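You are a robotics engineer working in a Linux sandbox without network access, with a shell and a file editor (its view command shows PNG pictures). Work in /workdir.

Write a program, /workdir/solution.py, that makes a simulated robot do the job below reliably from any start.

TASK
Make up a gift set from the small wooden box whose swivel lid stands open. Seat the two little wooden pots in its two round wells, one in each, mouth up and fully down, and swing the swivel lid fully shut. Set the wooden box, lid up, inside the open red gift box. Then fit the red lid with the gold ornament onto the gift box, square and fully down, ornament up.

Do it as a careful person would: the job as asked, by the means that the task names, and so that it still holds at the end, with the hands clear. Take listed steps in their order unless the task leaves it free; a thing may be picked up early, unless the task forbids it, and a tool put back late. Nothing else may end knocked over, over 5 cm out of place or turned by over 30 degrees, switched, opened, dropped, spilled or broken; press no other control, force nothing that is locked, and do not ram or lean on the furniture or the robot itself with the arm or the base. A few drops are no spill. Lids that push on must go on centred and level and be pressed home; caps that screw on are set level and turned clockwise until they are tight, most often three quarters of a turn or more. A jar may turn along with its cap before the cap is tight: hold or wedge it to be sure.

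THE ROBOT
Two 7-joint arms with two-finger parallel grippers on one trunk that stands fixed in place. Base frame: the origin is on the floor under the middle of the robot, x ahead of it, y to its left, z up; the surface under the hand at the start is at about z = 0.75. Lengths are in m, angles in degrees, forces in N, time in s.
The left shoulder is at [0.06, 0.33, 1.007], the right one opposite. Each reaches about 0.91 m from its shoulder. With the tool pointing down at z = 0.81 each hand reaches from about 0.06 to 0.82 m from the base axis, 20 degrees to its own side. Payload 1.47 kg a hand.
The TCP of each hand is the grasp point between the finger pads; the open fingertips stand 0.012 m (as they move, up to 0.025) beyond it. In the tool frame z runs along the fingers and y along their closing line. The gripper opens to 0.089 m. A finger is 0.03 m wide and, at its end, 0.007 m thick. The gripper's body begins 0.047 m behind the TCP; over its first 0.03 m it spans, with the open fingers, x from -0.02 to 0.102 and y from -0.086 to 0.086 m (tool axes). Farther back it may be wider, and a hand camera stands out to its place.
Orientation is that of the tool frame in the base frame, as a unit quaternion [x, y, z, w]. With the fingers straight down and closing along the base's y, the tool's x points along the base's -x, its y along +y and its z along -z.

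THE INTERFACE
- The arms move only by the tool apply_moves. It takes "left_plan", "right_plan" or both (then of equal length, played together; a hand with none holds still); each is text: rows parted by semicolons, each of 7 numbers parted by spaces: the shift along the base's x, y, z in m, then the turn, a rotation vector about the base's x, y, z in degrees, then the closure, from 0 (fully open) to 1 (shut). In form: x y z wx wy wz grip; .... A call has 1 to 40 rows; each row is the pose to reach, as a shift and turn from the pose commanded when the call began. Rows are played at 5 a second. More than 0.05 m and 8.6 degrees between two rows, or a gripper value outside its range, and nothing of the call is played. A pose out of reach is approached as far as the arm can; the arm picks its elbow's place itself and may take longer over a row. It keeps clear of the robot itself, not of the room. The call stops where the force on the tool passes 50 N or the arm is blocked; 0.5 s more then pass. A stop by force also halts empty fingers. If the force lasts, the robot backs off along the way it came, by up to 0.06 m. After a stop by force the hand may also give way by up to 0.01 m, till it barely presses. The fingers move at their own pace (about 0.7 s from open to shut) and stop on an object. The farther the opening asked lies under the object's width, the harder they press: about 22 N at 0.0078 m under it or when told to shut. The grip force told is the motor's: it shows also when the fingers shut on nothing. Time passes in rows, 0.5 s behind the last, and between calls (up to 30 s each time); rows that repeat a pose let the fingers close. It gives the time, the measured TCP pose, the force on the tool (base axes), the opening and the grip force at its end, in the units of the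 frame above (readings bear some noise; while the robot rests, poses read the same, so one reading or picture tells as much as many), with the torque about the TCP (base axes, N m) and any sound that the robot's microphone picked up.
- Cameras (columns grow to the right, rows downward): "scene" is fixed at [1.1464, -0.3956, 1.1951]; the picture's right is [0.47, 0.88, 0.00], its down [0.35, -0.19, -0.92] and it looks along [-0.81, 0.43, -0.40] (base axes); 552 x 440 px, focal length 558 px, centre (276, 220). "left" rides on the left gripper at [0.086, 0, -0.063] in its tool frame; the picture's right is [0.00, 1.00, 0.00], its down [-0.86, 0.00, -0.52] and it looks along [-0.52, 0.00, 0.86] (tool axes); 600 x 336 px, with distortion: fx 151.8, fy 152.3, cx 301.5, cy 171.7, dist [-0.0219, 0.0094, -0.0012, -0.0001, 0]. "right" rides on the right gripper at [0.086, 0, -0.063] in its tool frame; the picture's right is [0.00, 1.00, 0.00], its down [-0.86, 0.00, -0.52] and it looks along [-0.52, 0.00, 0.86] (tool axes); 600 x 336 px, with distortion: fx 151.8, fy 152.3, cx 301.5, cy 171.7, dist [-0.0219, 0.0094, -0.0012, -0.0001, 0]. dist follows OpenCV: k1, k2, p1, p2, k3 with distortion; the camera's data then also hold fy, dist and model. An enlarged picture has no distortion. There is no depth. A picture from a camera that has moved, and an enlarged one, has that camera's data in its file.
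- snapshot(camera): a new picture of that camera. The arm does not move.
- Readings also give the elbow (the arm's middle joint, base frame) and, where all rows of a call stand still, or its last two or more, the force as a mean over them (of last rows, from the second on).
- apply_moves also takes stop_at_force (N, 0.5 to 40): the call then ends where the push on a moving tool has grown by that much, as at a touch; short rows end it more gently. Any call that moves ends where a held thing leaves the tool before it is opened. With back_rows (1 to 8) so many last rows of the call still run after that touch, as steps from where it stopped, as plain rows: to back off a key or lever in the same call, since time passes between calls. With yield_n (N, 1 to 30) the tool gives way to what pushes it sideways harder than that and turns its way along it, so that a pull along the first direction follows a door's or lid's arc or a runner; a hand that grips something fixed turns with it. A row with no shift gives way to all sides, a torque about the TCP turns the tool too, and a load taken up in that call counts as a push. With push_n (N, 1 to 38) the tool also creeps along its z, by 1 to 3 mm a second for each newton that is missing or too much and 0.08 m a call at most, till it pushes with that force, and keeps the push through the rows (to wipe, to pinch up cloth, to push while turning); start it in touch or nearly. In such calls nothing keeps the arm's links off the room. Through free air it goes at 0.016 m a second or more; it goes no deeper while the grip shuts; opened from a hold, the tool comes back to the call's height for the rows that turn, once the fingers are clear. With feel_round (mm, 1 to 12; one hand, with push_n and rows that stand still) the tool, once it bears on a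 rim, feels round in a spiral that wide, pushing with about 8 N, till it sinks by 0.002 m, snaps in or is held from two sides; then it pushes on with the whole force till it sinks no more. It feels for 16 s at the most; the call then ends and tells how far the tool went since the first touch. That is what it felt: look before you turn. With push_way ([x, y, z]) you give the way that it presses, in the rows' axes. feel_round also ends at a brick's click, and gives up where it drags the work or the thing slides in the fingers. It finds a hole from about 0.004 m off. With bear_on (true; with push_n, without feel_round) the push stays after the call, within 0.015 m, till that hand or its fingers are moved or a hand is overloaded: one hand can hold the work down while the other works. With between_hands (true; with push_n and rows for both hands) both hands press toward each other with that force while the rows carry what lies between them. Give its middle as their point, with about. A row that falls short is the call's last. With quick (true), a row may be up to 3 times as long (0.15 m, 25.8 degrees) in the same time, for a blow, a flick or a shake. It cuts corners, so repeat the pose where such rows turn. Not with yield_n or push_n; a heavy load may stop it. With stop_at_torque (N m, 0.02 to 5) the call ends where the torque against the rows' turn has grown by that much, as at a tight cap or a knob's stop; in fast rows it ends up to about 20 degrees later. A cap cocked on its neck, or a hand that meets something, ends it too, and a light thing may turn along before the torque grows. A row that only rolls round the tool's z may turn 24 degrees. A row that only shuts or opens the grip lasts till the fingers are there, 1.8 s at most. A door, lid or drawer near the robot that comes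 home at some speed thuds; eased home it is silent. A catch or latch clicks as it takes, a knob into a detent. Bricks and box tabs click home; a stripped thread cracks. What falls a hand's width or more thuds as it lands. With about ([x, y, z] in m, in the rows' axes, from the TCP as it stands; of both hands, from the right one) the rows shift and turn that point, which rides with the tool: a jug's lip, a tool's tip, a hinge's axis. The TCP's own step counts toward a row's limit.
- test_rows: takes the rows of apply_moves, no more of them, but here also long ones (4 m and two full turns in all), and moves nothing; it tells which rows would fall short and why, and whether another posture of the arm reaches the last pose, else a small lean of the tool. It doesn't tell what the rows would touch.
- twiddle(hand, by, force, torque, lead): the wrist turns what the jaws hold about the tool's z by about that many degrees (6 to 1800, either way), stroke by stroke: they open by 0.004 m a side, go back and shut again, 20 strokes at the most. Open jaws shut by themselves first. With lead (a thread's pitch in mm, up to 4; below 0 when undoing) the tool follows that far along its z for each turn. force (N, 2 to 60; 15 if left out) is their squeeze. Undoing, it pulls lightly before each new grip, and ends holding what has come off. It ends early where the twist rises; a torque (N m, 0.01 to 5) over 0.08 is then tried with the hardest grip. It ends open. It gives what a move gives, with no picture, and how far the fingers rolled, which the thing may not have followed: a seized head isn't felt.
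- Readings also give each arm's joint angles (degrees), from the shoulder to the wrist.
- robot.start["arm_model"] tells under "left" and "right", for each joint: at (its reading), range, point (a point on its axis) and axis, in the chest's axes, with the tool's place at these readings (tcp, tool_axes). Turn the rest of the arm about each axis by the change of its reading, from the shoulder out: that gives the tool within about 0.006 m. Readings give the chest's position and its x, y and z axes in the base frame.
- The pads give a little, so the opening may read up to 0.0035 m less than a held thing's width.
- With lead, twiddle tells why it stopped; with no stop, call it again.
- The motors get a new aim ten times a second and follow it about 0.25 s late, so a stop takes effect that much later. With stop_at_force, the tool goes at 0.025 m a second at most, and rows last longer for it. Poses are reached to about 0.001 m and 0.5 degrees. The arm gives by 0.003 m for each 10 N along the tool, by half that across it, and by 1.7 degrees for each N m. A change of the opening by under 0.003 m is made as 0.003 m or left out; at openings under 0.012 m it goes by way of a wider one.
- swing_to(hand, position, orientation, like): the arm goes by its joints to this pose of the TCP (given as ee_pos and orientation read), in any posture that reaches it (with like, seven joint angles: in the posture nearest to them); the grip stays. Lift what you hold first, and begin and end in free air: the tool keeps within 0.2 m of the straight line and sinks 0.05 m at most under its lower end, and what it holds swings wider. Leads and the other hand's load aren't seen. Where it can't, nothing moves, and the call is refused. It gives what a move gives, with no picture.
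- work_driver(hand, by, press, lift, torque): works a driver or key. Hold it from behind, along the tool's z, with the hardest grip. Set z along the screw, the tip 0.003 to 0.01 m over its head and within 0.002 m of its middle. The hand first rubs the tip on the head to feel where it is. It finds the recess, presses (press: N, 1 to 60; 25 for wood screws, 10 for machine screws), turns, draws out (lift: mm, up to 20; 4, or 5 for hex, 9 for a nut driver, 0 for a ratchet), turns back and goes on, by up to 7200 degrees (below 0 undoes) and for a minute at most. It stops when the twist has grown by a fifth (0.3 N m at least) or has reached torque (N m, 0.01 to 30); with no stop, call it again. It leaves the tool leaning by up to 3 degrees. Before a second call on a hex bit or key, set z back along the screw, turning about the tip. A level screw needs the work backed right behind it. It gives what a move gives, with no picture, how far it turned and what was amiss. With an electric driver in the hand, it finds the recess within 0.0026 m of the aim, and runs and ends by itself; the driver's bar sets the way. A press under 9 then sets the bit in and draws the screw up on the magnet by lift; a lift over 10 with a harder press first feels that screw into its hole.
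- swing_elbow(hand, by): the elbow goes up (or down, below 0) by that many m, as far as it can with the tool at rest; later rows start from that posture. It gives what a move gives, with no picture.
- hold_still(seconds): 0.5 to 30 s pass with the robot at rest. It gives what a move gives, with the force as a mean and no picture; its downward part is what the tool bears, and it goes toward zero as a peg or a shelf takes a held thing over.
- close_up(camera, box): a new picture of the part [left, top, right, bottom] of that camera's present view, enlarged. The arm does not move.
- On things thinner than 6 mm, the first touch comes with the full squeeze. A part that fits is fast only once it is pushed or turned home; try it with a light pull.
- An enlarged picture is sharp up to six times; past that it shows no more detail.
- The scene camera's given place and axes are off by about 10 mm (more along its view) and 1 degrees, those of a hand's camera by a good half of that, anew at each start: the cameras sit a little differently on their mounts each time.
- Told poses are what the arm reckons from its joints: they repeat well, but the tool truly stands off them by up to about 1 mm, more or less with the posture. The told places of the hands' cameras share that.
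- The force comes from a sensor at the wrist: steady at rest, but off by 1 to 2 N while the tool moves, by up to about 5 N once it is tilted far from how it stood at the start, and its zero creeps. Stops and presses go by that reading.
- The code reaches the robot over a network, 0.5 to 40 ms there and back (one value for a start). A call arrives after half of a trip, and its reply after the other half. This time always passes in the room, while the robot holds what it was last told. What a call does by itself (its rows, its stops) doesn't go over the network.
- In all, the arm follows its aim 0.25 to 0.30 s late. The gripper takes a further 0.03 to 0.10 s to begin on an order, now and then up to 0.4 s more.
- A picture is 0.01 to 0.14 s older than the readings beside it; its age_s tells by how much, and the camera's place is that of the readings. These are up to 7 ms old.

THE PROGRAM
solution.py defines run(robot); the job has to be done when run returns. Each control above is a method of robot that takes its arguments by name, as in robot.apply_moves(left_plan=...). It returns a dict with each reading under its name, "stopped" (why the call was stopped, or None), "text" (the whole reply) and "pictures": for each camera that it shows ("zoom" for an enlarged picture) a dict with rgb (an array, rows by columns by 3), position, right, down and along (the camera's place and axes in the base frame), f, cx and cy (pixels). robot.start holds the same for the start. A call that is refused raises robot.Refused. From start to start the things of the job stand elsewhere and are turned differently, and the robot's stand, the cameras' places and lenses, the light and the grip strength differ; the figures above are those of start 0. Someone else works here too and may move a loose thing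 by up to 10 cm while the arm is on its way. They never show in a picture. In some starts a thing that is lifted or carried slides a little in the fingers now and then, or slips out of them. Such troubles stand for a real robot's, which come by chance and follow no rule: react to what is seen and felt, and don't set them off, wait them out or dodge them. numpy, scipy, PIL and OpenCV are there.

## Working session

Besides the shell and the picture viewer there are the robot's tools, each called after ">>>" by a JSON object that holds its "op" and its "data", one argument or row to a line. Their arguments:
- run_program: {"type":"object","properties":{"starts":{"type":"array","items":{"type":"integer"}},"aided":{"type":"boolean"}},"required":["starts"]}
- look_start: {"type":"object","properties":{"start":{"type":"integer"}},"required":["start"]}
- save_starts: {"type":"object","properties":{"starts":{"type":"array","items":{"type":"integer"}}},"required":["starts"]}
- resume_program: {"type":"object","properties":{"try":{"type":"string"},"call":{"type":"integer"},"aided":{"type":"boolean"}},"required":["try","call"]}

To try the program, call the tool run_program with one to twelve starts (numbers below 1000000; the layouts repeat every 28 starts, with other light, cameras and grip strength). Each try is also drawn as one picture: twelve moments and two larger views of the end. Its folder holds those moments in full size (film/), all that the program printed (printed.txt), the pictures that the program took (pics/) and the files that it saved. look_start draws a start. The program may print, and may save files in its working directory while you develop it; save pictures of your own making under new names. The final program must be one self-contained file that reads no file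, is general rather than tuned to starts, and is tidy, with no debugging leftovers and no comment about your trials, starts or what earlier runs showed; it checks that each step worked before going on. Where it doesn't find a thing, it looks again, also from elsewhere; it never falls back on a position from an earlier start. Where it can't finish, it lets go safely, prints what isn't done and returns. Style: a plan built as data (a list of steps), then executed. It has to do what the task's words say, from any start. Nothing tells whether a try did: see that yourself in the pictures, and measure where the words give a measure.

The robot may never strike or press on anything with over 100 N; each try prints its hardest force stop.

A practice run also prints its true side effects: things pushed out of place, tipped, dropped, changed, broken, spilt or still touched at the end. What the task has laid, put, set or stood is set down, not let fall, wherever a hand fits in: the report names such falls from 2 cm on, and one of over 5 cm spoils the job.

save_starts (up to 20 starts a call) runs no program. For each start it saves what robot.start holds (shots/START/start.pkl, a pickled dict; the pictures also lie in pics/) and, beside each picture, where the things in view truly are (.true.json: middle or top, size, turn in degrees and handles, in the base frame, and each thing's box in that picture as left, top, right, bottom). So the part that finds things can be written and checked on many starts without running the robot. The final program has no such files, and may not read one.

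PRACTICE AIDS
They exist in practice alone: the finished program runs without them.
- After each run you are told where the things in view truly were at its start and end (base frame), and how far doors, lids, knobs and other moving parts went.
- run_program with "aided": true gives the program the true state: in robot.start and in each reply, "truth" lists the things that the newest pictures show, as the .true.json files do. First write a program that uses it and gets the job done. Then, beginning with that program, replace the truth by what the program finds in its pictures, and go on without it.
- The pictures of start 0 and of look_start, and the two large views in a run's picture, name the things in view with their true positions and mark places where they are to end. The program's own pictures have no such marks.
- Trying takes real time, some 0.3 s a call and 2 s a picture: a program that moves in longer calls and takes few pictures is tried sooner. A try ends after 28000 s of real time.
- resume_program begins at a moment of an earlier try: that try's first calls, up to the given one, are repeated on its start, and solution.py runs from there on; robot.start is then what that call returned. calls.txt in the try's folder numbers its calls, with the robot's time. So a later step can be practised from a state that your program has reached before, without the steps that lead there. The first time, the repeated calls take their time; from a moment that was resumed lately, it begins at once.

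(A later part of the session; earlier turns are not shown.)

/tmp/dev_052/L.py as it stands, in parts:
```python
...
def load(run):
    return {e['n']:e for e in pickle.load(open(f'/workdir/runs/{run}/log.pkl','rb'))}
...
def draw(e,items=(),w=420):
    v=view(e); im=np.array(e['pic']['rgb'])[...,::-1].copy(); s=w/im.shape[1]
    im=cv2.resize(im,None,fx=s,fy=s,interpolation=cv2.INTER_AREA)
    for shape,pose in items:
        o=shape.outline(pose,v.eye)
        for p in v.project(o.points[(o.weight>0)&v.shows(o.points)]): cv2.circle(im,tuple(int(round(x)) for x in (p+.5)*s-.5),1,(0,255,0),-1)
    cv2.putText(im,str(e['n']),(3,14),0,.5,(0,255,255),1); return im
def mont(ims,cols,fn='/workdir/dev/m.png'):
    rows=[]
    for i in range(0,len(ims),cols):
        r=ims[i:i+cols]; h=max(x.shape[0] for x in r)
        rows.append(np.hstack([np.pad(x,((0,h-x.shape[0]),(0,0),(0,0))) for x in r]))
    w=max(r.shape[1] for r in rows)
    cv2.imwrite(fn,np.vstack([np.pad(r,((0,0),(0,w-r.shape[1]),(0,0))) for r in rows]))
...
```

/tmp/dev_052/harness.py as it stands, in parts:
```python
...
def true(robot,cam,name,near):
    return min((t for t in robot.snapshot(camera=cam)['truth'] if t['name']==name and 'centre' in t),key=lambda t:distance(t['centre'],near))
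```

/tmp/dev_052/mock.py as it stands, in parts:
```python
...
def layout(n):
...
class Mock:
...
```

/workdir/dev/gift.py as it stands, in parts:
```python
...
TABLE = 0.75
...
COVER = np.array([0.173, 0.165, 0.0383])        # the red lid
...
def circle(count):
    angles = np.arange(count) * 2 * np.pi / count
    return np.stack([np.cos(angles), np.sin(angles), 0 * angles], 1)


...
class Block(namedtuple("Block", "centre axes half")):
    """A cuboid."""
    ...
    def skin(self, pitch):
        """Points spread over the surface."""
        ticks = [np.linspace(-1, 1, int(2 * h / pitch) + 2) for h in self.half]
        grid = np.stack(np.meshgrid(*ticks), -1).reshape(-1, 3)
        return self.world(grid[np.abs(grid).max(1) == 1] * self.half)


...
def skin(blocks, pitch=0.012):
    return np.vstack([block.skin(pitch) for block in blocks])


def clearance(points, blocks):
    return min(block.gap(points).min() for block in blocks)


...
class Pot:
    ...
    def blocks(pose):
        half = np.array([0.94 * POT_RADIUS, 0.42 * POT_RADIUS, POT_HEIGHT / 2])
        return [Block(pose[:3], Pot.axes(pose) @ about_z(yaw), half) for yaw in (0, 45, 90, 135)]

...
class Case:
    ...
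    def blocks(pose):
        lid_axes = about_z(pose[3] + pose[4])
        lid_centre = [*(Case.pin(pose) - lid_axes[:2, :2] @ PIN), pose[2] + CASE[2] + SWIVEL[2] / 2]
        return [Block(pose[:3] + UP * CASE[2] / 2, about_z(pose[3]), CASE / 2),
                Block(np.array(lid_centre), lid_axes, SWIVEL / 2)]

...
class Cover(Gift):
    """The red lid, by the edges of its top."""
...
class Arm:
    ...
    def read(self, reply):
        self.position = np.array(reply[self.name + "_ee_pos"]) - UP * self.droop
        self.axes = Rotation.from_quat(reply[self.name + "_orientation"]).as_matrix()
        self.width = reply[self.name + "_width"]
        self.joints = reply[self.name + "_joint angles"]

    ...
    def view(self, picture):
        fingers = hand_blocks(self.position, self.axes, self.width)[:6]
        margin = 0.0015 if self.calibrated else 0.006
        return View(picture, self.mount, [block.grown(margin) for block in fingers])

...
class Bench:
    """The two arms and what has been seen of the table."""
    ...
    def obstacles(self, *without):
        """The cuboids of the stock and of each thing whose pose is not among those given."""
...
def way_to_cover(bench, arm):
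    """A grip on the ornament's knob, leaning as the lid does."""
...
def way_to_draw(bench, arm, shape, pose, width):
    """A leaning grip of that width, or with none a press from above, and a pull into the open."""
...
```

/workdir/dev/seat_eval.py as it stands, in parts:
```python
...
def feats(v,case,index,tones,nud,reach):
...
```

```bash
cd /workdir; cat > /tmp/a.py <<'E'
import sys; sys.path.insert(0,'/workdir/dev')
src=open('/workdir/dev/seat_eval.py').read().split("V={")[0]; exec(src)
a=(np.full((1,3),1/3),[np.zeros(3),*.002*circle(4)],.003)
b=(np.array([[.25,.25,.5]]),[np.zeros(3),*.002*circle(6)],.002)
R=[]
for d in D:
    if d['lab'] and d['lab'][1]==0:
        v=view(d['e']); R.append((feats(v,d['case'],d['index'],*a),feats(v,d['case'],d['index'],*b),d))
R.sort(key=lambda r:r[0][0])
for f,g,d in R[:36]: print(d['run'],d['n'],d['index'],d['own'],'%.2f %.1f %.2f | %.2f %.1f %.2f'%(f[0],f[1]*1e3,f[2],g[0],g[1]*1e3,g[2]))
print(np.percentile([g[1] for f,g,d in R],[50,90,99,100]),np.percentile([g[2] for f,g,d in R if g[0]],[50,90,99,100]))
ims=[]
for key in (('025_start16',108),('053_start115',194),('053_start115',427)):
    f,g,d=next(r for r in R if (r[2]['run'],r[2]['n'])==key)
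    ims.append(draw(d['e'],[],600)); ims.append(draw(d['e'],[(Case,d['case'])]+([(Mouth,g[3])] if g[0] else []),600))
mont(ims,2)
E
python3 /tmp/a.py
```

```text
025_start16 108 0 True 0.00 0.0 9.00 | 0.00 0.0 9.00
025_start16 129 0 True 0.00 0.0 9.00 | 0.00 0.0 9.00
025_start16 137 0 False 0.00 0.0 9.00 | 0.00 0.0 9.00
025_start16 158 0 True 0.00 0.0 9.00 | 0.00 0.0 9.00
025_start16 166 0 False 0.00 0.0 9.00 | 0.25 3.9 0.90
025_start16 187 0 True 0.00 0.0 9.00 | 0.00 0.0 9.00
025_start16 195 0 False 0.00 0.0 9.00 | 0.00 0.0 9.00
025_start16 216 0 True 0.00 0.0 9.00 | 0.00 0.0 9.00
025_start16 224 0 False 0.00 0.0 9.00 | 0.00 0.0 9.00
025_start16 245 0 True 0.00 0.0 9.00 | 0.00 0.0 9.00
025_start16 253 0 False 0.00 0.0 9.00 | 0.00 0.0 9.00
025_start16 274 0 True 0.00 0.0 9.00 | 0.00 0.0 9.00
025_start16 282 0 False 0.00 0.0 9.00 | 0.00 0.0 9.00
053_start115 427 1 False 0.62 2.8 0.68 | 0.81 3.0 0.66
053_start115 302 1 True 0.66 3.3 0.70 | 0.94 3.1 0.70
053_start115 342 1 True 0.66 3.2 0.74 | 0.91 3.2 0.74
053_start115 194 1 True 0.69 3.0 0.76 | 0.75 2.9 0.77
053_start115 270 1 True 0.72 3.0 0.75 | 0.78 2.9 0.75
053_start115 162 1 True 0.75 2.9 0.74 | 0.78 2.8 0.74
053_start115 225 1 False 0.75 2.9 0.60 | 0.91 3.0 0.59
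053_start115 263 0 True 0.78 2.2 0.60 | 0.94 2.2 0.60
053_start115 295 1 False 0.78 2.7 0.67 | 0.88 2.6 0.66
053_start115 427 0 True 0.78 2.2 0.62 | 0.94 2.3 0.62
030_start51 43 0 True 0.81 0.4 0.51 | 0.84 0.4 0.51
053_start115 225 0 True 0.81 2.2 0.63 | 0.94 2.2 0.63
053_start115 295 0 True 0.81 2.4 0.62 | 0.91 2.4 0.62
050_start17 72 0 True 0.88 1.4 0.49 | 0.88 1.4 0.49
051_start17 44 0 True 0.88 0.8 0.49 | 0.88 0.8 0.49
053_start115 194 0 False 0.88 1.9 0.66 | 1.00 2.0 0.65
053_start115 232 1 True 0.88 3.0 0.65 | 0.97 3.0 0.65
053_start115 270 0 False 0.88 1.8 0.66 | 1.00 2.0 0.65
053_start115 392 1 True 0.88 3.3 0.64 | 0.88 3.0 0.66
053_start115 434 1 True 0.88 2.8 0.64 | 0.97 2.7 0.65
030_start51 93 1 True 0.91 1.7 0.46 | 0.91 1.7 0.46
053_start115 187 1 False 0.91 2.8 0.63 | 0.97 2.8 0.63
053_start115 263 1 False 0.91 2.9 0.65 | 0.94 3.0 0.65
[0.0014 0.0026 0.0031 0.0039] [0.569  0.6489 0.7249 0.8964]
```

View /workdir/dev/m.png

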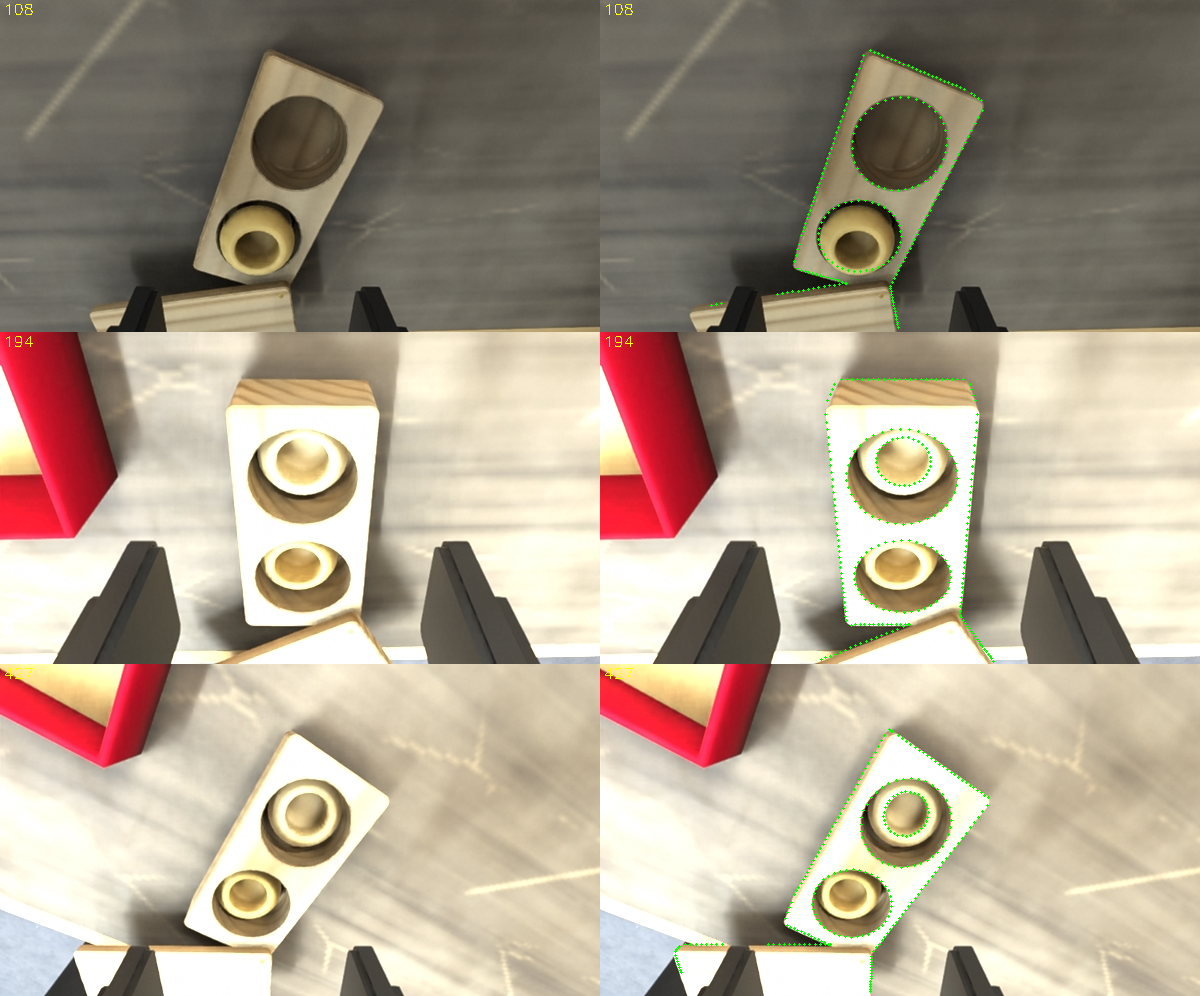

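```bash
cd /workdir; cat > /tmp/a.py <<'E'
import sys; sys.path.insert(0,'/workdir/dev')
src=open('/workdir/dev/seat_eval.py').read(); exec(src.split("V={")[0])
D=[d for d in D if d['run']!='025_start16']
V={'b':(np.array([[.25,.25,.5]]),[np.zeros(3),*.002*circle(6)],.002),'blue':(np.array([[0,0,1.]]),[np.zeros(3),*.002*circle(6)],.002),
'gb':(np.array([[0,.4,.6]]),[np.zeros(3),*.002*circle(6)],.002)}
exec("views="+src.split("views=")[1])
E
python3 /tmp/a.py; grep -n "T wooden pot" runs/025_start16/trace.txt | tail -3
```

```text
b
   ('empty', True) 161 0.34(05017:79) 0.31(02944:295) 0.28(02944:487) 0.28(02944:246) 0.25(02944:86) 0.25(02944:519) 0.25(02944:50) n<=.7: 161
   ('inv', False) 19 0.44(02944:246) 0.41(02944:487) 0.41(02944:438) 0.41(02944:327) 0.41(02944:295) 0.38(02944:214) 0.00(02950:90) n<=.7: 19
   ('inv', True) 20 0.00(02950:82) 0.00(02950:56) 0.00(02950:263) 0.00(02950:237) 0.00(02950:211) 0.00(02950:183) 0.00(02950:134) n<=.7: 20
   ('tilt', False) 4 0.44(02947:146) 0.41(04286:118) 0.41(02947:177) 0.31(02947:115) n<=.7: 4
   ('tilt', True) 4 0.44(04286:99) 0.00(02947:169) 0.00(02947:138) 0.00(02947:107) n<=.7: 4
   ('up', False) 164 0.81(053115:427) 0.88(053115:295) 0.91(053115:225) 0.94(053115:263) 0.94(053115:335) 0.97(03059:61) 0.97(053115:187) n<=.7: 0
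   ('up', True) 277 0.75(053115:194) 0.78(053115:162) 0.78(053115:270) 0.84(03051:43) 0.88(05017:72) 0.88(05117:44) 0.88(053115:392) n<=.7: 0
blue
   ('empty', True) 161 0.28(02944:50) 0.28(02944:487) 0.28(02944:295) 0.28(02944:246) 0.25(02944:359) 0.22(02944:58) 0.22(02944:519) n<=.7: 161
   ('inv', False) 19 0.50(02944:214) 0.41(02944:487) 0.41(02944:295) 0.41(02944:246) 0.38(02944:327) 0.00(02950:90) 0.00(02950:64) n<=.7: 19
   ('inv', True) 20 0.00(02950:82) 0.00(02950:56) 0.00(02950:263) 0.00(02950:237) 0.00(02950:211) 0.00(02950:183) 0.00(02950:134) n<=.7: 20
   ('tilt', False) 4 0.44(02947:177) 0.41(04286:118) 0.41(02947:146) 0.41(02947:115) n<=.7: 4
   ('tilt', True) 4 0.44(04286:99) 0.00(02947:169) 0.00(02947:138) 0.00(02947:107) n<=.7: 4
   ('up', False) 164 0.94(053115:427) 0.97(053115:187) 0.97(053115:263) 0.97(053115:335) 1.00(0220:61) 1.00(0221:77) 1.00(0222:62) n<=.7: 0
   ('up', True) 277 0.84(053115:194) 0.88(03051:93) 0.88(05017:72) 0.88(05117:44) 0.88(053115:270) 0.91(03051:43) 0.91(05017:44) n<=.7: 0
gb
   ('empty', True) 161 0.31(02944:295) 0.28(02944:50) 0.28(02944:246) 0.25(02944:86) 0.25(02944:487) 0.25(02944:359) 0.25(02944:214) n<=.7: 161
   ('inv', False) 19 0.44(02944:246) 0.44(02944:214) 0.41(02944:487) 0.41(02944:438) 0.41(02944:327) 0.38(02944:295) 0.00(02950:90) n<=.7: 19
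   ('inv', True) 20 0.00(02950:82) 0.00(02950:56) 0.00(02950:263) 0.00(02950:237) 0.00(02950:211) 0.00(02950:183) 0.00(02950:134) n<=.7: 20
   ('tilt', False) 4 0.44(02947:146) 0.41(04286:118) 0.41(02947:177) 0.34(02947:115) n<=.7: 4
   ('tilt', True) 4 0.38(04286:99) 0.00(02947:169) 0.00(02947:138) 0.00(02947:107) n<=.7: 4
   ('up', False) 164 0.88(053115:427) 0.94(053115:295) 0.94(053115:335) 0.97(053115:187) 0.97(053115:225) 0.97(053115:263) 1.00(0220:61) n<=.7: 0
   ('up', True) 277 0.75(053115:194) 0.78(053115:162) 0.78(053115:270) 0.81(053115:342) 0.88(03051:43) 0.88(05017:72) 0.88(05117:44) n<=.7: 0
318:      T wooden pot (0.523, -0.389, 0.778) 128.0 0 None rel 
352:      T wooden pot (0.518, -0.389, 0.761) -164.0 0 None rel 
353:      T wooden pot (0.521, -0.39, 0.778) 119.0 0 None rel 
```

```bash
cd /workdir; cat dev/ed.py; cat dev/mock.py; ls runs/052_start112/pics | tail -30 | tr '\n' ' '; ls shots | tr '\n' ' '
```

```text
def sub(f,a,b,n=1):
    f='/workdir/dev/'+F[f]; s=open(f).read(); assert a in s,(f,a); open(f,'w').write(s.replace(a,b) if n==0 else s.replace(a,b,n))
def between(f,a,b,new):
    f='/workdir/dev/'+F[f]; s=open(f).read(); i=s.index(a); j=s.index(b,i) if b else len(s); open(f,'w').write(s[:i]+new+s[j:])
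F={1:'p1_head.py',2:'p2_vision.py',3:'p3_search.py',4:'p4_arm.py',5:'p5_bench.py',6:'p6_task.py',7:'p7_plan.py',9:'p9_debug.py'}
"""Kinematic stand-in for the robot: checks the program's logic and planning only."""
import sys,pickle,json,glob,io,contextlib,traceback,os
os.environ['OMP_NUM_THREADS']='1'; os.environ['OPENBLAS_NUM_THREADS']='1'
sys.path.insert(0,'/workdir/dev')
import gift as G
from gift import *
cv2.setNumThreads(1)
import os; HARD=os.environ.get('HARD')
def layout(n):
    T={}
    for k in (n%28,n%28+28):
        for f in glob.glob(f'/workdir/shots/{k}/**/*.true.json',recursive=True):
            d=json.load(open(f)); d=d if isinstance(d,list) else d.get('things',d)
            for t in d:
                if 'centre' in t and t['centre'][0]<.8 and t['centre'][2]<.79: T[t['name'],tuple(t['centre'])]=t
    g=lambda nm:[t for (a,_),t in T.items() if a==nm]
    c,gi,co=g('filled wooden box')[0],g('red gift box')[0],g('red gift box lid')[0]
    return (np.array([*c['centre'][:2],.75,c['yaw'],120.]),np.array([*gi['centre'][:2],.79,90.,0,0]),
            np.array([*co['centre'][:2],.75+COVER[2],co['yaw'],0,0]),[Pot.standing(t['centre'],.75) for t in g('wooden pot')][:2])
class Mock:
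    class Refused(Exception): pass
    def __init__(s,n,events=(),verbose=False):
        s.rng=np.random.default_rng(n); s.start=pickle.load(open(f'/workdir/shots/{n%28}/start.pkl','rb'))
        s.case,s.gift,s.cover,s.pots=layout(n); s.front=s.gift[0]-.2; s.back=s.gift[0]+.16
        s.H={}; s.notes=[]; s.events=dict(events); s.n=0; s.v=verbose
        for h in SIDE:
            p=np.array(s.start[h+'_ee_pos']); R=Rotation.from_quat(s.start[h+'_orientation']).as_matrix(); c=s.start['pictures'][h]; c['dist']=[0]*5
            s.H[h]=dict(p=p,R=R,w=OPENING,held=None,cp=R.T@(c['position']-p),cR=R.T@np.stack([c[k] for k in('right','down','along')],1),m=s.rng.normal(0,1,6)*([.003]*3+[.3]*3),run=0)
    def note(s,t):
        if not s.notes or s.notes[-1].split(' ',1)[1]!=t: s.notes.append(f'{s.n} {t}'); s.v and print('  #',s.notes[-1],'>'.join(f.name for f in traceback.extract_stack() if f.filename.endswith('gift.py')))
    def walls(s):
        b=Bench.__new__(Bench); b.gift=s.gift; return b.gift_walls()
    def knob(s):
        b=Cover.blocks(s.cover)[0]; return Block(b.world([0,0,b.half[2]+.008]),b.axes,np.array([.0085,.0085,.008]))
    def things(s):
        return {'case':Case.blocks(s.case),'gift':s.walls(),'cover':Cover.blocks(s.cover)+[s.knob()],0:Pot.blocks(s.pots[0]),1:Pot.blocks(s.pots[1]),
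                'stock':[Block(np.array([s.back+.1,0,.75]),np.eye(3),np.array([.1,.45,.135]))]}
    def pose(s,k): return s.pots[k] if k in(0,1) else getattr(s,k)
    def inside(s,k): return [i for i in(0,1) if k in('case','gift') and Case.blocks(s.case)[0].gap(s.pots[i][:3])<0 and (k=='case' or abs(s.case[2]-.754)<1e-4)]+(['case'] if k=='gift' and abs(s.case[2]-.754)<1e-4 else [])
    def shift(s,k,d,dy=0,c=None,I=None):
        c=s.pose(k)[:3].copy() if c is None else c
        for j in [k]+(s.inside(k) if I is None else I):
            p=s.pose(j); p[:3]=c+about_z(dy)@(p[:3]-c)+d; p[3]+=dy
    def support(s,k):
        p=s.pose(k); g=Gift.blocks(s.gift)[0]; z=.754 if g.gap(above(p,.77))<0 else .75
        if k=='cover':
            if distance(p,s.gift)>.16: return .75
            return .794-COVER[2] if distance(p,s.gift)<.003 and abs(wrap(p[3]-s.gift[3],180))<1.2 else .79
        if k in(0,1):
            b,l=Case.blocks(s.case)
            if p[2]>l.centre[2] and l.gap(above(p,l.centre[2]))<0: return s.case[2]+.0327
            if b.gap(above(p,b.centre[2]))<0: return s.case[2]+(.0025 if min(distance(p,Case.well(s.case,i)) for i in(0,1))<.004 else .026)
        return z
    def bottom(s,k):
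        p=s.pose(k)
        if k in(0,1): t=np.radians(p[4]); return p[2]-(.0089*abs(np.sin(t))+np.hypot(.0077*np.sin(t),.0085*np.cos(t)))
        return p[2]-(COVER[2] if k=='cover' else 0)
    def settle(s,k):
        if k in(0,1): s.pots[k][4]=0 if s.pots[k][4]<70 else 90 if s.pots[k][4]<110 else 180
        d=s.support(k)-s.bottom(k); s.shift(k,UP*d); return -d
    def displace(s,k,r):
        I=s.inside(k)
        for _ in range(200):
            d=np.array([*heading(s.rng.uniform(-40,100) if HARD else s.rng.uniform(0,360))*s.rng.uniform(.6 if HARD and _<100 else .3,1)*r,0]); dy=s.rng.uniform(-40,40); s.shift(k,d,dy,I=I); T=s.things()
            if s.pose(k)[0]>s.front+(.02 if k in(0,1) else .05) and clearance(skin(T[k]),[b for j in T if j!=k and j not in I for b in T[j]]+(Gift.blocks(s.gift) if k!='gift' else []))>.002 and not (k=='gift' and any(s.support(j)==.754 and s.bottom(j)<.752 for j in(0,1,'case'))): return
            s.shift(k,-d,-dy,I=I)
    def reply(s,stopped=None):
        r={'stopped':stopped,'text':'','clock':s.n}
        for h,H in s.H.items():
            w=H['p']-SHOULDER[h]; j=(SIDE[h]*(yaw_of(H['R'])-np.degrees(np.arctan2(w[1],w[0]))))%360-180
            r.update({h+'_ee_pos':H['p'].tolist(),h+'_orientation':Rotation.from_matrix(H['R']).as_quat(),h+'_width':H['w'],h+'_joint angles':[0]*6+[j],h+'_force':[0,0,0]})
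        return r
    def step(s,h,p,R,guard):
        H=s.H[h]; k=H['held']; dR=R@H['R'].T; dy=wrap(yaw_of(R)-yaw_of(H['R'])); old=H['p']; d=p-old
        wr=p-R[:,2]*.15; 
        if np.hypot(max(distance(wr,SHOULDER[h])-.076,0),wr[2]+.097-1.007)>.655: s.note('out of reach'); return 'short'
        if k=='lid': s.case[4]=max(s.case[4]+dy,0)
        elif k in(0,1):
            q=s.pots[k]; a=dR@Pot.axes(q)[:,2]; q[:3]=p+dR@(q[:3]-old); q[3:]=np.degrees([np.arctan2(a[1],a[0]),np.arccos(np.clip(a[2],-1,1))])
        elif k is not None: q=s.pose(k); s.shift(k,p+dR@(q[:3]-old)-q[:3],dy)
        H['p'],H['R']=p,R
        if abs(s.reply()[h+'_joint angles'][6])>176: s.note('WRIST LIMIT')
        for j in list(s.events):
            if j[0]=='move' and j[1]!=k and distance(p,s.pose(j[1]))<.05 and p[2]<s.events[j]: del s.events[j]; s.displace(j[1],.1); s.note(f'moved {j[1]}')
            if j[0]=='slip' and j[1]==k:
                H['run']+=np.linalg.norm(d)
                if H['run']>s.events[j][0]:
                    e=s.events.pop(j); H['held']=None; H['w']-=.01
                    if k in(0,1): s.pots[k][3:]=s.rng.uniform(0,360),e[1]
                    if len(e)>2: q=s.pose(k); s.shift(k,np.array([*e[2](s)[:2],q[2]])-q[:3]); s.settle(k)
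                    else: s.shift(k,UP*(.75-s.bottom(k))); s.displace(k,.08)
                    s.note(f'slipped {k}'); return 'left'
        if k not in(None,'lid') and s.bottom(k)<s.support(k)-2e-4 and d[2]<1e-5:
            if not guard or s.bottom(k)<s.support(k)-.003: s.note(f'LOAD {k} RAMMED')
            if guard: return 'force'
        if p[2]<.93:
            pts=p+hand_skin(round(H['w'],3))@R.T
            if pts[:,2].min()<.75:
                any(f.name=='gauge' for f in traceback.extract_stack()) or s.note('TABLE')
                if guard and d[2]<0: return 'force'
            for j,bl in s.things().items():
                if j==k or (k=='lid' and j in('case',0,1)): continue
                q=pts
                if j=='case': q=pts[np.min([np.linalg.norm(pts[:,:2]-Case.well(s.case,i)[:2],axis=1) for i in(0,1)],0)>.019]
                if clearance(q,bl)<-2e-4:
                    if j in(0,1) and s.pots[j][4]==90 and abs(d[2])<1e-4:
                        s.pots[j][4]=0 if d[:2]@heading(s.pots[j][3])<0 else 180
                        if j not in s.inside('case'): s.pots[j][:2]+=unit(d[:2])*.017
                        s.settle(j); s.note('toppled'); continue
                    if not(j in s.inside('case')+['case','cover'] and H['w']<.01 and guard): s.note(f'HIT {j}')
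                    if guard and d[2]<1e-5: return 'force'
                if k not in(None,'lid') and abs(d[2])<.3*np.linalg.norm(d) and j not in s.inside(k) and (k,j)!=('cover','gift') and (k,j) not in((0,'case'),(1,'case')) and not(k=='cover' and j in s.inside('gift')) and clearance(skin(s.things()[k],.02),bl)<-5e-4: s.note(f'LOAD HIT {j}')
    def fingers(s,h,w):
        H=s.H[h]; k=H['held']
        if k is not None:
            if w>H['w']:
                H['held']=None; H['w']=w
                if k!='lid' and s.settle(k)>.024: s.note(f'DROPPED {k}')
            return
        if w<H['w']:
            b,l=Case.blocks(s.case); kn=s.knob()
            for k,c,wd,ln,top in [(i,s.pots[i][:3],.033,.015,0) for i in(0,1) if i not in s.inside('case')]+[('case',b.centre,.048,.05,.013),('lid',l.centre,.048,.05,.003),('cover',kn.centre,.024,.012,.006)]:
                q=(c-H['p'])@H['R']
                if abs(q[0])<ln and abs(q[1])<H['w']/2-wd/2+.001 and -.02<q[2]<fingertip(wd)+top and w<wd<H['w']:
                    H['held'],H['w'],H['run']=k,wd,0
                    if k!='lid': s.shift(k,-H['R'][:,1]*q[1])
                    return
        H['w']=w
    def apply_moves(s,left_plan=None,right_plan=None,stop_at_force=None,**kw):
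        s.n+=1; h='left' if left_plan else 'right'; H=s.H[h]; p0,R0=H['p'],H['R']; rows=np.array([r.split() for r in (left_plan or right_plan).split(';')],float)
        assert len(rows)<=40 and rows[:,6].min()>=0 and rows[:,6].max()<=1,'bad rows'
        if [f.name for f in traceback.extract_stack()[-4:-2]]==['drag','follow']:
            pts=p0+hand_skin(0.0)@R0.T; T=s.things(); k=min(('case','cover'),key=lambda j:clearance(pts,T[j]))
            if clearance(pts,T[k])<.002: s.shift(k,rows[-1,:3]*(.8,.8,0))
            else: s.note('DRAG MISSED')
            H['p']=p0+rows[-1,:3]+UP*.0005; return s.reply()
        for r in rows:
            p,R=p0+r[:3],turn(r[3:6])@R0; a,A=H['p'],H['R']; tv=turn_vector(R@A.T)
            assert np.linalg.norm(p-a)<.05 and np.linalg.norm(tv)<8.6,'row too long'
            s.fingers(h,(1-r[6])*OPENING); m=int(np.linalg.norm(p-a)/(.001 if stop_at_force else .01))+1
            for t in np.arange(1,m+1)/m:
                why=s.step(h,a+t*(p-a),turn(t*tv)@A,stop_at_force)
                if why: return s.reply(None if why=='short' else why)
        return s.reply()
    def test_rows(s,**kw): return {'text':'all rows are reached'}
    def hold_still(s,seconds): s.n+=1; return s.reply()
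    def swing_to(s,hand,position,orientation,like):
        s.n+=1; H=s.H[hand]
        if H['held'] is not None: s.note('SWING WITH LOAD')
        H['p'],H['R']=np.array(position),Rotation.from_quat(orientation).as_matrix(); return s.reply()
    def render(s,h,f,fy,cx,cy,W,Ht):
        s.n+=1; H=s.H[h]; pos=H['p']+H['R']@H['cp']; A=H['R']@H['cR']; e=pos+A@H['m'][:3]; B=A@turn(H['m'][3:])
        u,v=np.meshgrid(np.arange(W)+.5,np.arange(Ht)+.5); D=unit(np.stack([(u-cx)/f,(v-cy)/fy,u*0+1],-1).reshape(-1,3)@B.T)
        t=np.where(D[:,2]<-.01,(.75-e[2])/np.minimum(D[:,2],-.01),9); x=e[0]+t*D[:,0]
        C=np.tile(np.array([105.,95,80]),(len(D),1)); C[x<s.front+.008]=(200,170,110); C[(x<s.front)|(t>2)]=(80,82,95)
        def near(c,r): q=c-e; return np.flatnonzero((q@q-(D@q)**2<r*r))
        def box(b,col,hole=False):
            i=near(b.centre,np.linalg.norm(b.half)); o=b.local(e); d=D[i]@b.axes+1e-12; a,c=(-b.half-o)/d,(b.half-o)/d; lo=np.minimum(a,c); en=lo.max(1)
            ok=(en<np.maximum(a,c).min(1))&(en>0)&(en<t[i]); i,en,top=i[ok],en[ok],lo[ok].argmax(1)==2
            t[i]=en; C[i]=np.array(col)*np.where(top,1,.8)[:,None]
            for w in(0,1) if hole else ():
                c=Case.well(s.case,w)[:2]; j=i[top&(np.linalg.norm(e[:2]+en[:,None]*D[i,:2]-c,axis=1)<.019)]; C[j]=(95,75,45)
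                d=D[j,:2]; q=e[:2]-c; aa=(d*d).sum(1); bb=d@q; t[j]=(-bb+np.sqrt(np.abs(bb*bb-aa*(q@q-.019**2))))/aa
        T=s.things(); box(T['case'][0],(200,170,125),True); box(T['case'][1],(210,180,135)); box(T['stock'][0],(10,110,170))
        for b in T['gift']+T['cover'][:1]: box(b,(150,15,30))
        box(T['cover'][1],(190,160,60)); box(Block(above(s.gift,.752),about_z(s.gift[3]),np.array([.08,.076,.002])),(185,165,105))
        for b in hand_blocks(H['p'],H['R'],H['w'])[:4]: box(b,(25,25,25))
        for p in s.pots:
            i=near(p[:3],.018); ax=Pot.axes(p); o=(e-p[:3])@ax; d=D[i]@ax; k=np.full(len(i),np.linalg.norm(o)-.018)
            for _ in range(30):
                q=o+k[:,None]*d; r=np.hypot(q[:,0],q[:,1]); sd=np.hypot(np.maximum(r-.0089,0),q[:,2]*.0077/.0085)-.0077; k+=sd
            ok=(sd<1e-4)&(k<t[i]); t[i[ok]]=k[ok]; C[i[ok]]=np.where(((r<POT_MOUTH)&(q[:,2]>0))[ok,None],(110,90,50),(220,195,135))
        im=cv2.GaussianBlur(C.reshape(Ht,W,3).astype(np.uint8),(0,0),.7); s.last=im
        return dict(rgb=im,position=pos,right=A[:,0],down=A[:,1],along=A[:,2],f=f,fy=fy,cx=cx,cy=cy)
    def snapshot(s,camera):
        c=s.start['pictures'][camera]; return {'pictures':{camera:s.render(camera,c['f'],c['fy'],c['cx'],c['cy'],600,336)}}
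    def close_up(s,camera,box):
        c=s.start['pictures'][camera]; k=min(600/(box[2]-box[0]),336/(box[3]-box[1]))
        return {'pictures':{'zoom':s.render(camera,c['f']*k,c['fy']*k,(c['cx']-box[0])*k,(c['cy']-box[1])*k,int((box[2]-box[0])*k),int((box[3]-box[1])*k))}}
    def ok(s):
        return (len(s.inside('case'))==2 and all(p[4]==0 for p in s.pots) and s.case[4]<2 and abs(s.case[2]-.754)<1e-3 and s.cover[2]<.795 and distance(s.cover,s.gift)<.004)
def events(n,kind):
    r=np.random.default_rng(n+999); K=[0,1,'case','gift','cover']; E={}
    for k in kind.split('+'):
        if k=='move': E['move',K[r.integers(5)]]=r.choice([.9,.86,.835])
        if k.startswith('move:'): E['move',k[5:] if k[5:] in K else int(k[5:])]=r.choice([.89,.86,.835])
        if k=='slip': E['slip',[0,1,'case','cover'][r.integers(4)]]=(r.uniform(.04,.15),0)
        if k in('side','flip'): E['slip',int(r.integers(2))]=(r.uniform(.04,.1),90 if k=='side' else 180)
        if k.startswith('ingift'): d=r.uniform(-.058,.058,2); E['slip',0]=(.06,int(k[6:] or 0),lambda s:s.gift[:2]+d)
        if k.startswith('onlid'): E['slip',0]=(.06,int(k[5:] or 0),lambda s:Case.blocks(s.case)[1].centre)
        if k=='inwell': E['slip',0]=(.06,90,lambda s:max((Case.well(s.case,i) for i in(0,1)),key=lambda w:distance(w,s.pots[1])))
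        if k=='caseingift': E['slip','case']=(.2,0,lambda s:s.gift)
        if k=='coveronrim': E['slip','cover']=(.1,0,lambda s:s.gift+.01)
    return E
def one(a,verbose=False):
    n,kind=a
    try: m=Mock(n,events(n,kind),verbose)
    except IndexError: return f'{n} (no layout)'
    if len(m.pots)<2: return f'{n} (no layout)'
    o=io.StringIO()
    try:
        with contextlib.redirect_stdout(sys.stdout if verbose else o): G.run(m)
    except Exception: o.write('CRASH '+' '.join(traceback.format_exc().split('\n')[-7:]))
    msg=[l.split(': ')[-1] if not l.startswith(('CRASH','Not')) else l[:40 if l[0]=='N' else 900] for l in o.getvalue().split('\n') if l and not l.startswith('The gift')]
    bad=[x for x in m.notes if x.split()[1].isupper() or 'reach' in x]
    if verbose: cv2.imwrite('/workdir/dev/m.png',m.last[...,::-1]); print(np.round(m.case,3),np.round(m.gift,3),np.round(m.cover,3),np.round(m.pots,3),m.front)
    return f"{n} ok" if m.ok() and not bad and (kind!='none' or not msg) else f"\n{n} {'ok' if m.ok() else 'FAIL'} {m.notes[:4]} {list(dict.fromkeys(msg))}\n"
if __name__=='__main__':
    kind=sys.argv[1]; N=range(int(sys.argv[2]),int(sys.argv[3])) if len(sys.argv)>3 else None
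    if N is None: print(one((int(sys.argv[2]),kind),True))
    else:
        from multiprocessing import Pool
        R=Pool().map(one,[(n,kind) for n in N],1); print(kind,sum(r.endswith(' ok') for r in R),'clean of',len(R),''.join(r for r in R if not r.endswith(' ok')).replace('\n\n','\n'))
138_left.json 138_left.png 143_left.json 143_left.png 145_left.json 145_left.png 149_left.json 149_left.png 151_left.json 151_left.png 153_left.json 153_left.png 155_left.json 155_left.png 159_left.json 159_left.png 161_left.json 161_left.png 163_left.json 163_left.png 166_left.json 166_left.png 169_left.json 169_left.png 171_left.json 171_left.png 174_left.json 174_left.png 176_left.json 176_left.png 0 1 10 11 12 13 14 15 16 17 18 19 2 20 21 22 23 24 25 26 27 28 29 3 30 31 32 33 34 35 36 37 38 39 4 5 6 7 8 9 
```

```bash
cd /workdir; python3 - <<'E'
import sys; sys.path.insert(0,'dev')
from L import *
import glob
f=sorted(glob.glob('runs/052_start112/film/*'));print(f[-4:])
ims=[cv2.imread(f'runs/052_start112/pics/{n}_left.png') for n in (143,145)]
big=[cv2.imread(x) for x in f[-2:]]; big=[cv2.resize(b,(600,int(600*b.shape[0]/b.shape[1])),interpolation=cv2.INTER_AREA) for b in big]
mont(ims+big,2)
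import json
for n in (0,3,7):
    S={}
    for fn in glob.glob(f'shots/{n}/**/*.true.json',recursive=True):
        d=json.load(open(fn)); d=d if isinstance(d,list) else d.get('things',d)
        for t in d:
            c=t.get('centre') or t.get('top')
            if c and (c[0]>.72 or t['name']=='red gift box'): S[t['name'],tuple(c)]=t.get('size'),t.get('yaw')
    print(n); [print('  ',k,v) for k,v in sorted(S.items(),key=lambda kv:kv[0][1][1])]
    break
E
```

```text
['runs/052_start112/film/08_139s.png', 'runs/052_start112/film/09_170s.png', 'runs/052_start112/film/10_191s.png', 'runs/052_start112/film/11_218s.png']
0
   ('wrapped parcel', (0.806, -0.131, 0.834)) ([0.101, 0.05, 0.034], 92.0)
   ('wrapped parcel', (0.806, -0.13, 0.801)) ([0.101, 0.05, 0.034], 92.0)
   ('red gift box', (0.62, -0.02, 0.753)) ([0.148, 0.14], 90.0)
   ('red gift box', (0.62, -0.02, 0.77)) ([0.165, 0.157, 0.04], 90.0)
   ('wrapped parcel', (0.81, -0.017, 0.767)) ([0.101, 0.05, 0.034], 90.0)
   ('wrapped parcel', (0.81, -0.015, 0.801)) ([0.101, 0.05, 0.034], 91.0)
   ('wrapped parcel', (0.811, 0.09, 0.767)) ([0.101, 0.05, 0.034], 89.0)
   ('wrapped parcel', (0.813, 0.092, 0.801)) ([0.101, 0.05, 0.034], 89.0)
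```

View /workdir/dev/m.png

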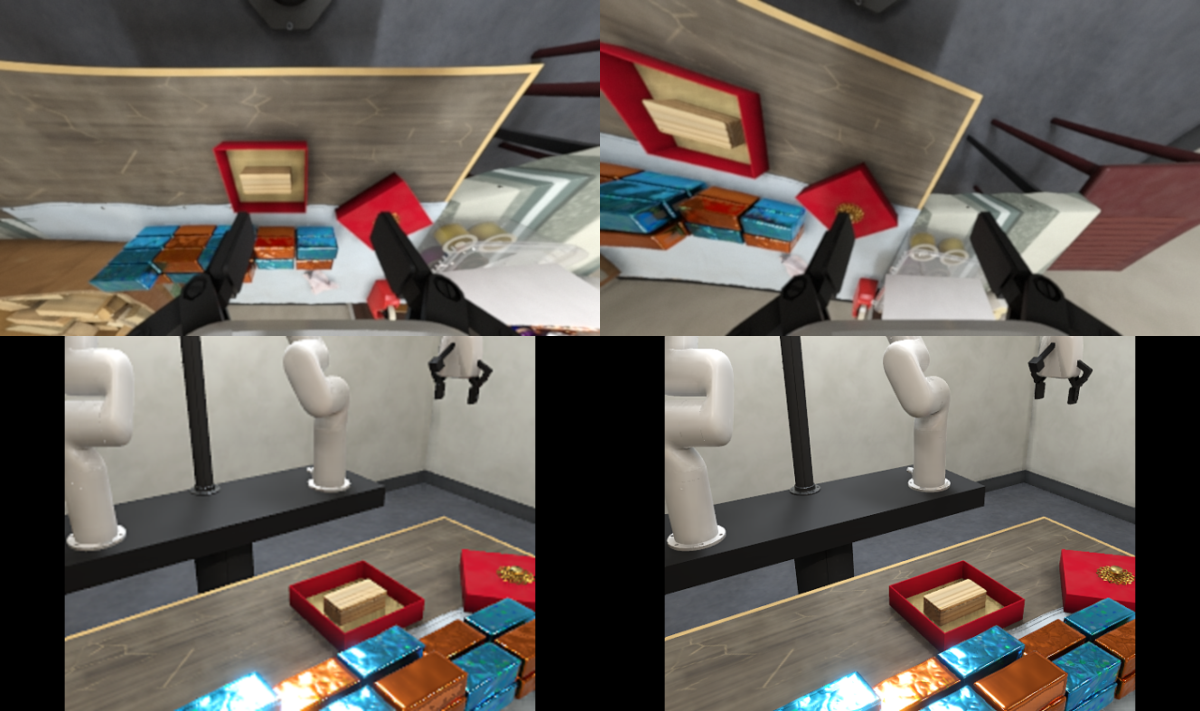

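```bash
cd /workdir; python3 - <<'E'
import sys; sys.path.insert(0,'dev')
s=open('dev/mock.py').read()
s=s.replace("""'stock':[Block(np.array([s.back+.1,0,.75]),np.eye(3),np.array([.1,.45,.135]))]}""",
"""'stock':[Block(np.array([s.back+.1,s.y0-.08,.75]),np.eye(3),np.array([.1,.245,.135])),Block(np.array([s.back+.1,s.y0+.60,.75]),np.eye(3),np.array([.1,.15,.135]))]}""")
s=s.replace("s.back=s.gift[0]+.16","s.back=s.gift[0]+.16; s.y0=s.gift[1]")
open('dev/mock.py','w').write(s)
import mock; from gift import *
for n in range(28):
    try: c,g,co,p=mock.layout(n)
    except IndexError: print(n,'none'); continue
    print(n,g[:2],'case',np.round(c[:2]-g[:2],2),'cover',np.round(co[:2]-g[:2],2),'pots',*[np.round(q[:2]-g[:2],2) for q in p])
m=mock.Mock(0); b=Bench(m); b.gift=m.gift; b.case=np.array([.62,-.02,.754,90,0]); b.cover=np.array([.73,.254,TABLE+COVER[2],43,0,0]); b.front,b.back=.42,.775
print(way_to_cover(b,b.left),way_to_draw(b,b.left,Cover,b.cover,0), clearance(skin(Cover.blocks(b.cover)),b.obstacles(b.cover)[:1]))
E
```

```text
0 [ 0.62 -0.02] case [-0.05 -0.21] cover [0.03 0.26] pots [-0.15 -0.06] [-0.03 -0.12]
1 [0.62 0.03] case [-0.15 -0.25] cover [-0.07  0.34] pots [-0.11 -0.34] [-0.03 -0.36]
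2 [0.62 0.03] case [ 0.01 -0.24] cover [-0.08  0.26] pots [-0.12 -0.41] [ 0.04 -0.36]
3 [0.62 0.08] case [ 0.05 -0.3 ] cover [-0.1   0.23] pots [-0.06 -0.3 ] [-0.17  0.04]
4 [0.57 0.03] case [ 0.06 -0.23] cover [-0.03  0.34] pots [ 0.02 -0.4 ] [-0.12 -0.13]
5 [0.62 0.03] case [ 0.06 -0.26] cover [0.05 0.19] pots [-0.09 -0.31] [-0.  -0.4]
6 [0.67 0.08] case [-0.01 -0.25] cover [-0.11  0.23] pots [-0.13 -0.24] [-0.06 -0.4 ]
7 [0.62 0.03] case [-0.15 -0.35] cover [-0.1   0.26] pots [-0.07 -0.47] [-0.12 -0.19]
8 [0.62 0.03] case [-0.01 -0.37] cover [-0.01  0.37] pots [-0.13 -0.31] [-0.04 -0.12]
9 [0.67 0.08] case [ 0.02 -0.4 ] cover [-0.1   0.27] pots [-0.11 -0.12] [-0.18 -0.36]
10 [0.62 0.03] case [ 0.05 -0.24] cover [-0.11  0.3 ] pots [-0.08 -0.39] [-0.11 -0.13]
11 [0.62 0.03] case [ 0.03 -0.16] cover [-0.02  0.23] pots [-0.06 -0.36] [-0.12 -0.32]
12 [0.57 0.08] case [-0.01 -0.3 ] cover [-0.04  0.25] pots [-0.16 -0.41] [-0.12 -0.36]
13 [ 0.57 -0.02] case [ 0.04 -0.31] cover [-0.03  0.26] pots [-0.02 -0.38] [-0.08 -0.31]
14 [ 0.62 -0.02] case [-0.16 -0.17] cover [-0.11  0.33] pots [-0.08 -0.45] [-0.17  0.01]
15 [ 0.67 -0.02] case [-0.06 -0.16] cover [-0.07  0.26] pots [-0.01 -0.47] [-0.15 -0.32]
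16 [ 0.62 -0.02] case [-0.08 -0.34] cover [-0.04  0.26] pots [ 0.04 -0.46] [ 0.04 -0.27]
17 [0.57 0.03] case [-0.02 -0.41] cover [-0.01  0.35] pots [-0.13 -0.05] [-0.12 -0.16]
18 [0.62 0.08] case [-0.08 -0.32] cover [-0.07  0.3 ] pots [ 0.02 -0.35] [-0.08 -0.22]
19 [0.57 0.08] case [-0.16 -0.22] cover [-0.09  0.28] pots [-0.15 -0.1 ] [ 0.05 -0.3 ]
20 [0.57 0.08] case [-0.11 -0.24] cover [-0.09  0.25] pots [-0.06 -0.47] [ 0.03 -0.35]
21 [0.57 0.03] case [-0.04 -0.41] cover [-0.03  0.21] pots [-0.14 -0.19] [-0.06 -0.14]
22 [0.62 0.03] case [-0.03 -0.29] cover [-0.08  0.33] pots [-0.14 -0.21] [-0.17 -0.29]
23 [0.62 0.03] case [-0.12 -0.34] cover [-0.07  0.33] pots [-0.14 -0.05] [-0.1  -0.19]
24 [0.57 0.03] case [-0.   -0.26] cover [0.01 0.3 ] pots [-0.07 -0.35] [-0.16 -0.28]
25 [ 0.62 -0.02] case [-0.07 -0.17] cover [-0.08  0.2 ] pots [-0.04 -0.37] [-0.1  -0.28]
26 [0.67 0.03] case [-0.08 -0.35] cover [-0.06  0.3 ] pots [ 0.05 -0.44] [-0.13 -0.04]
27 [0.57 0.03] case [ 0.05 -0.22] cover [-0.07  0.27] pots [ 0.01 -0.42] [-0.11 -0.09]
None None -0.07452695989521435
```

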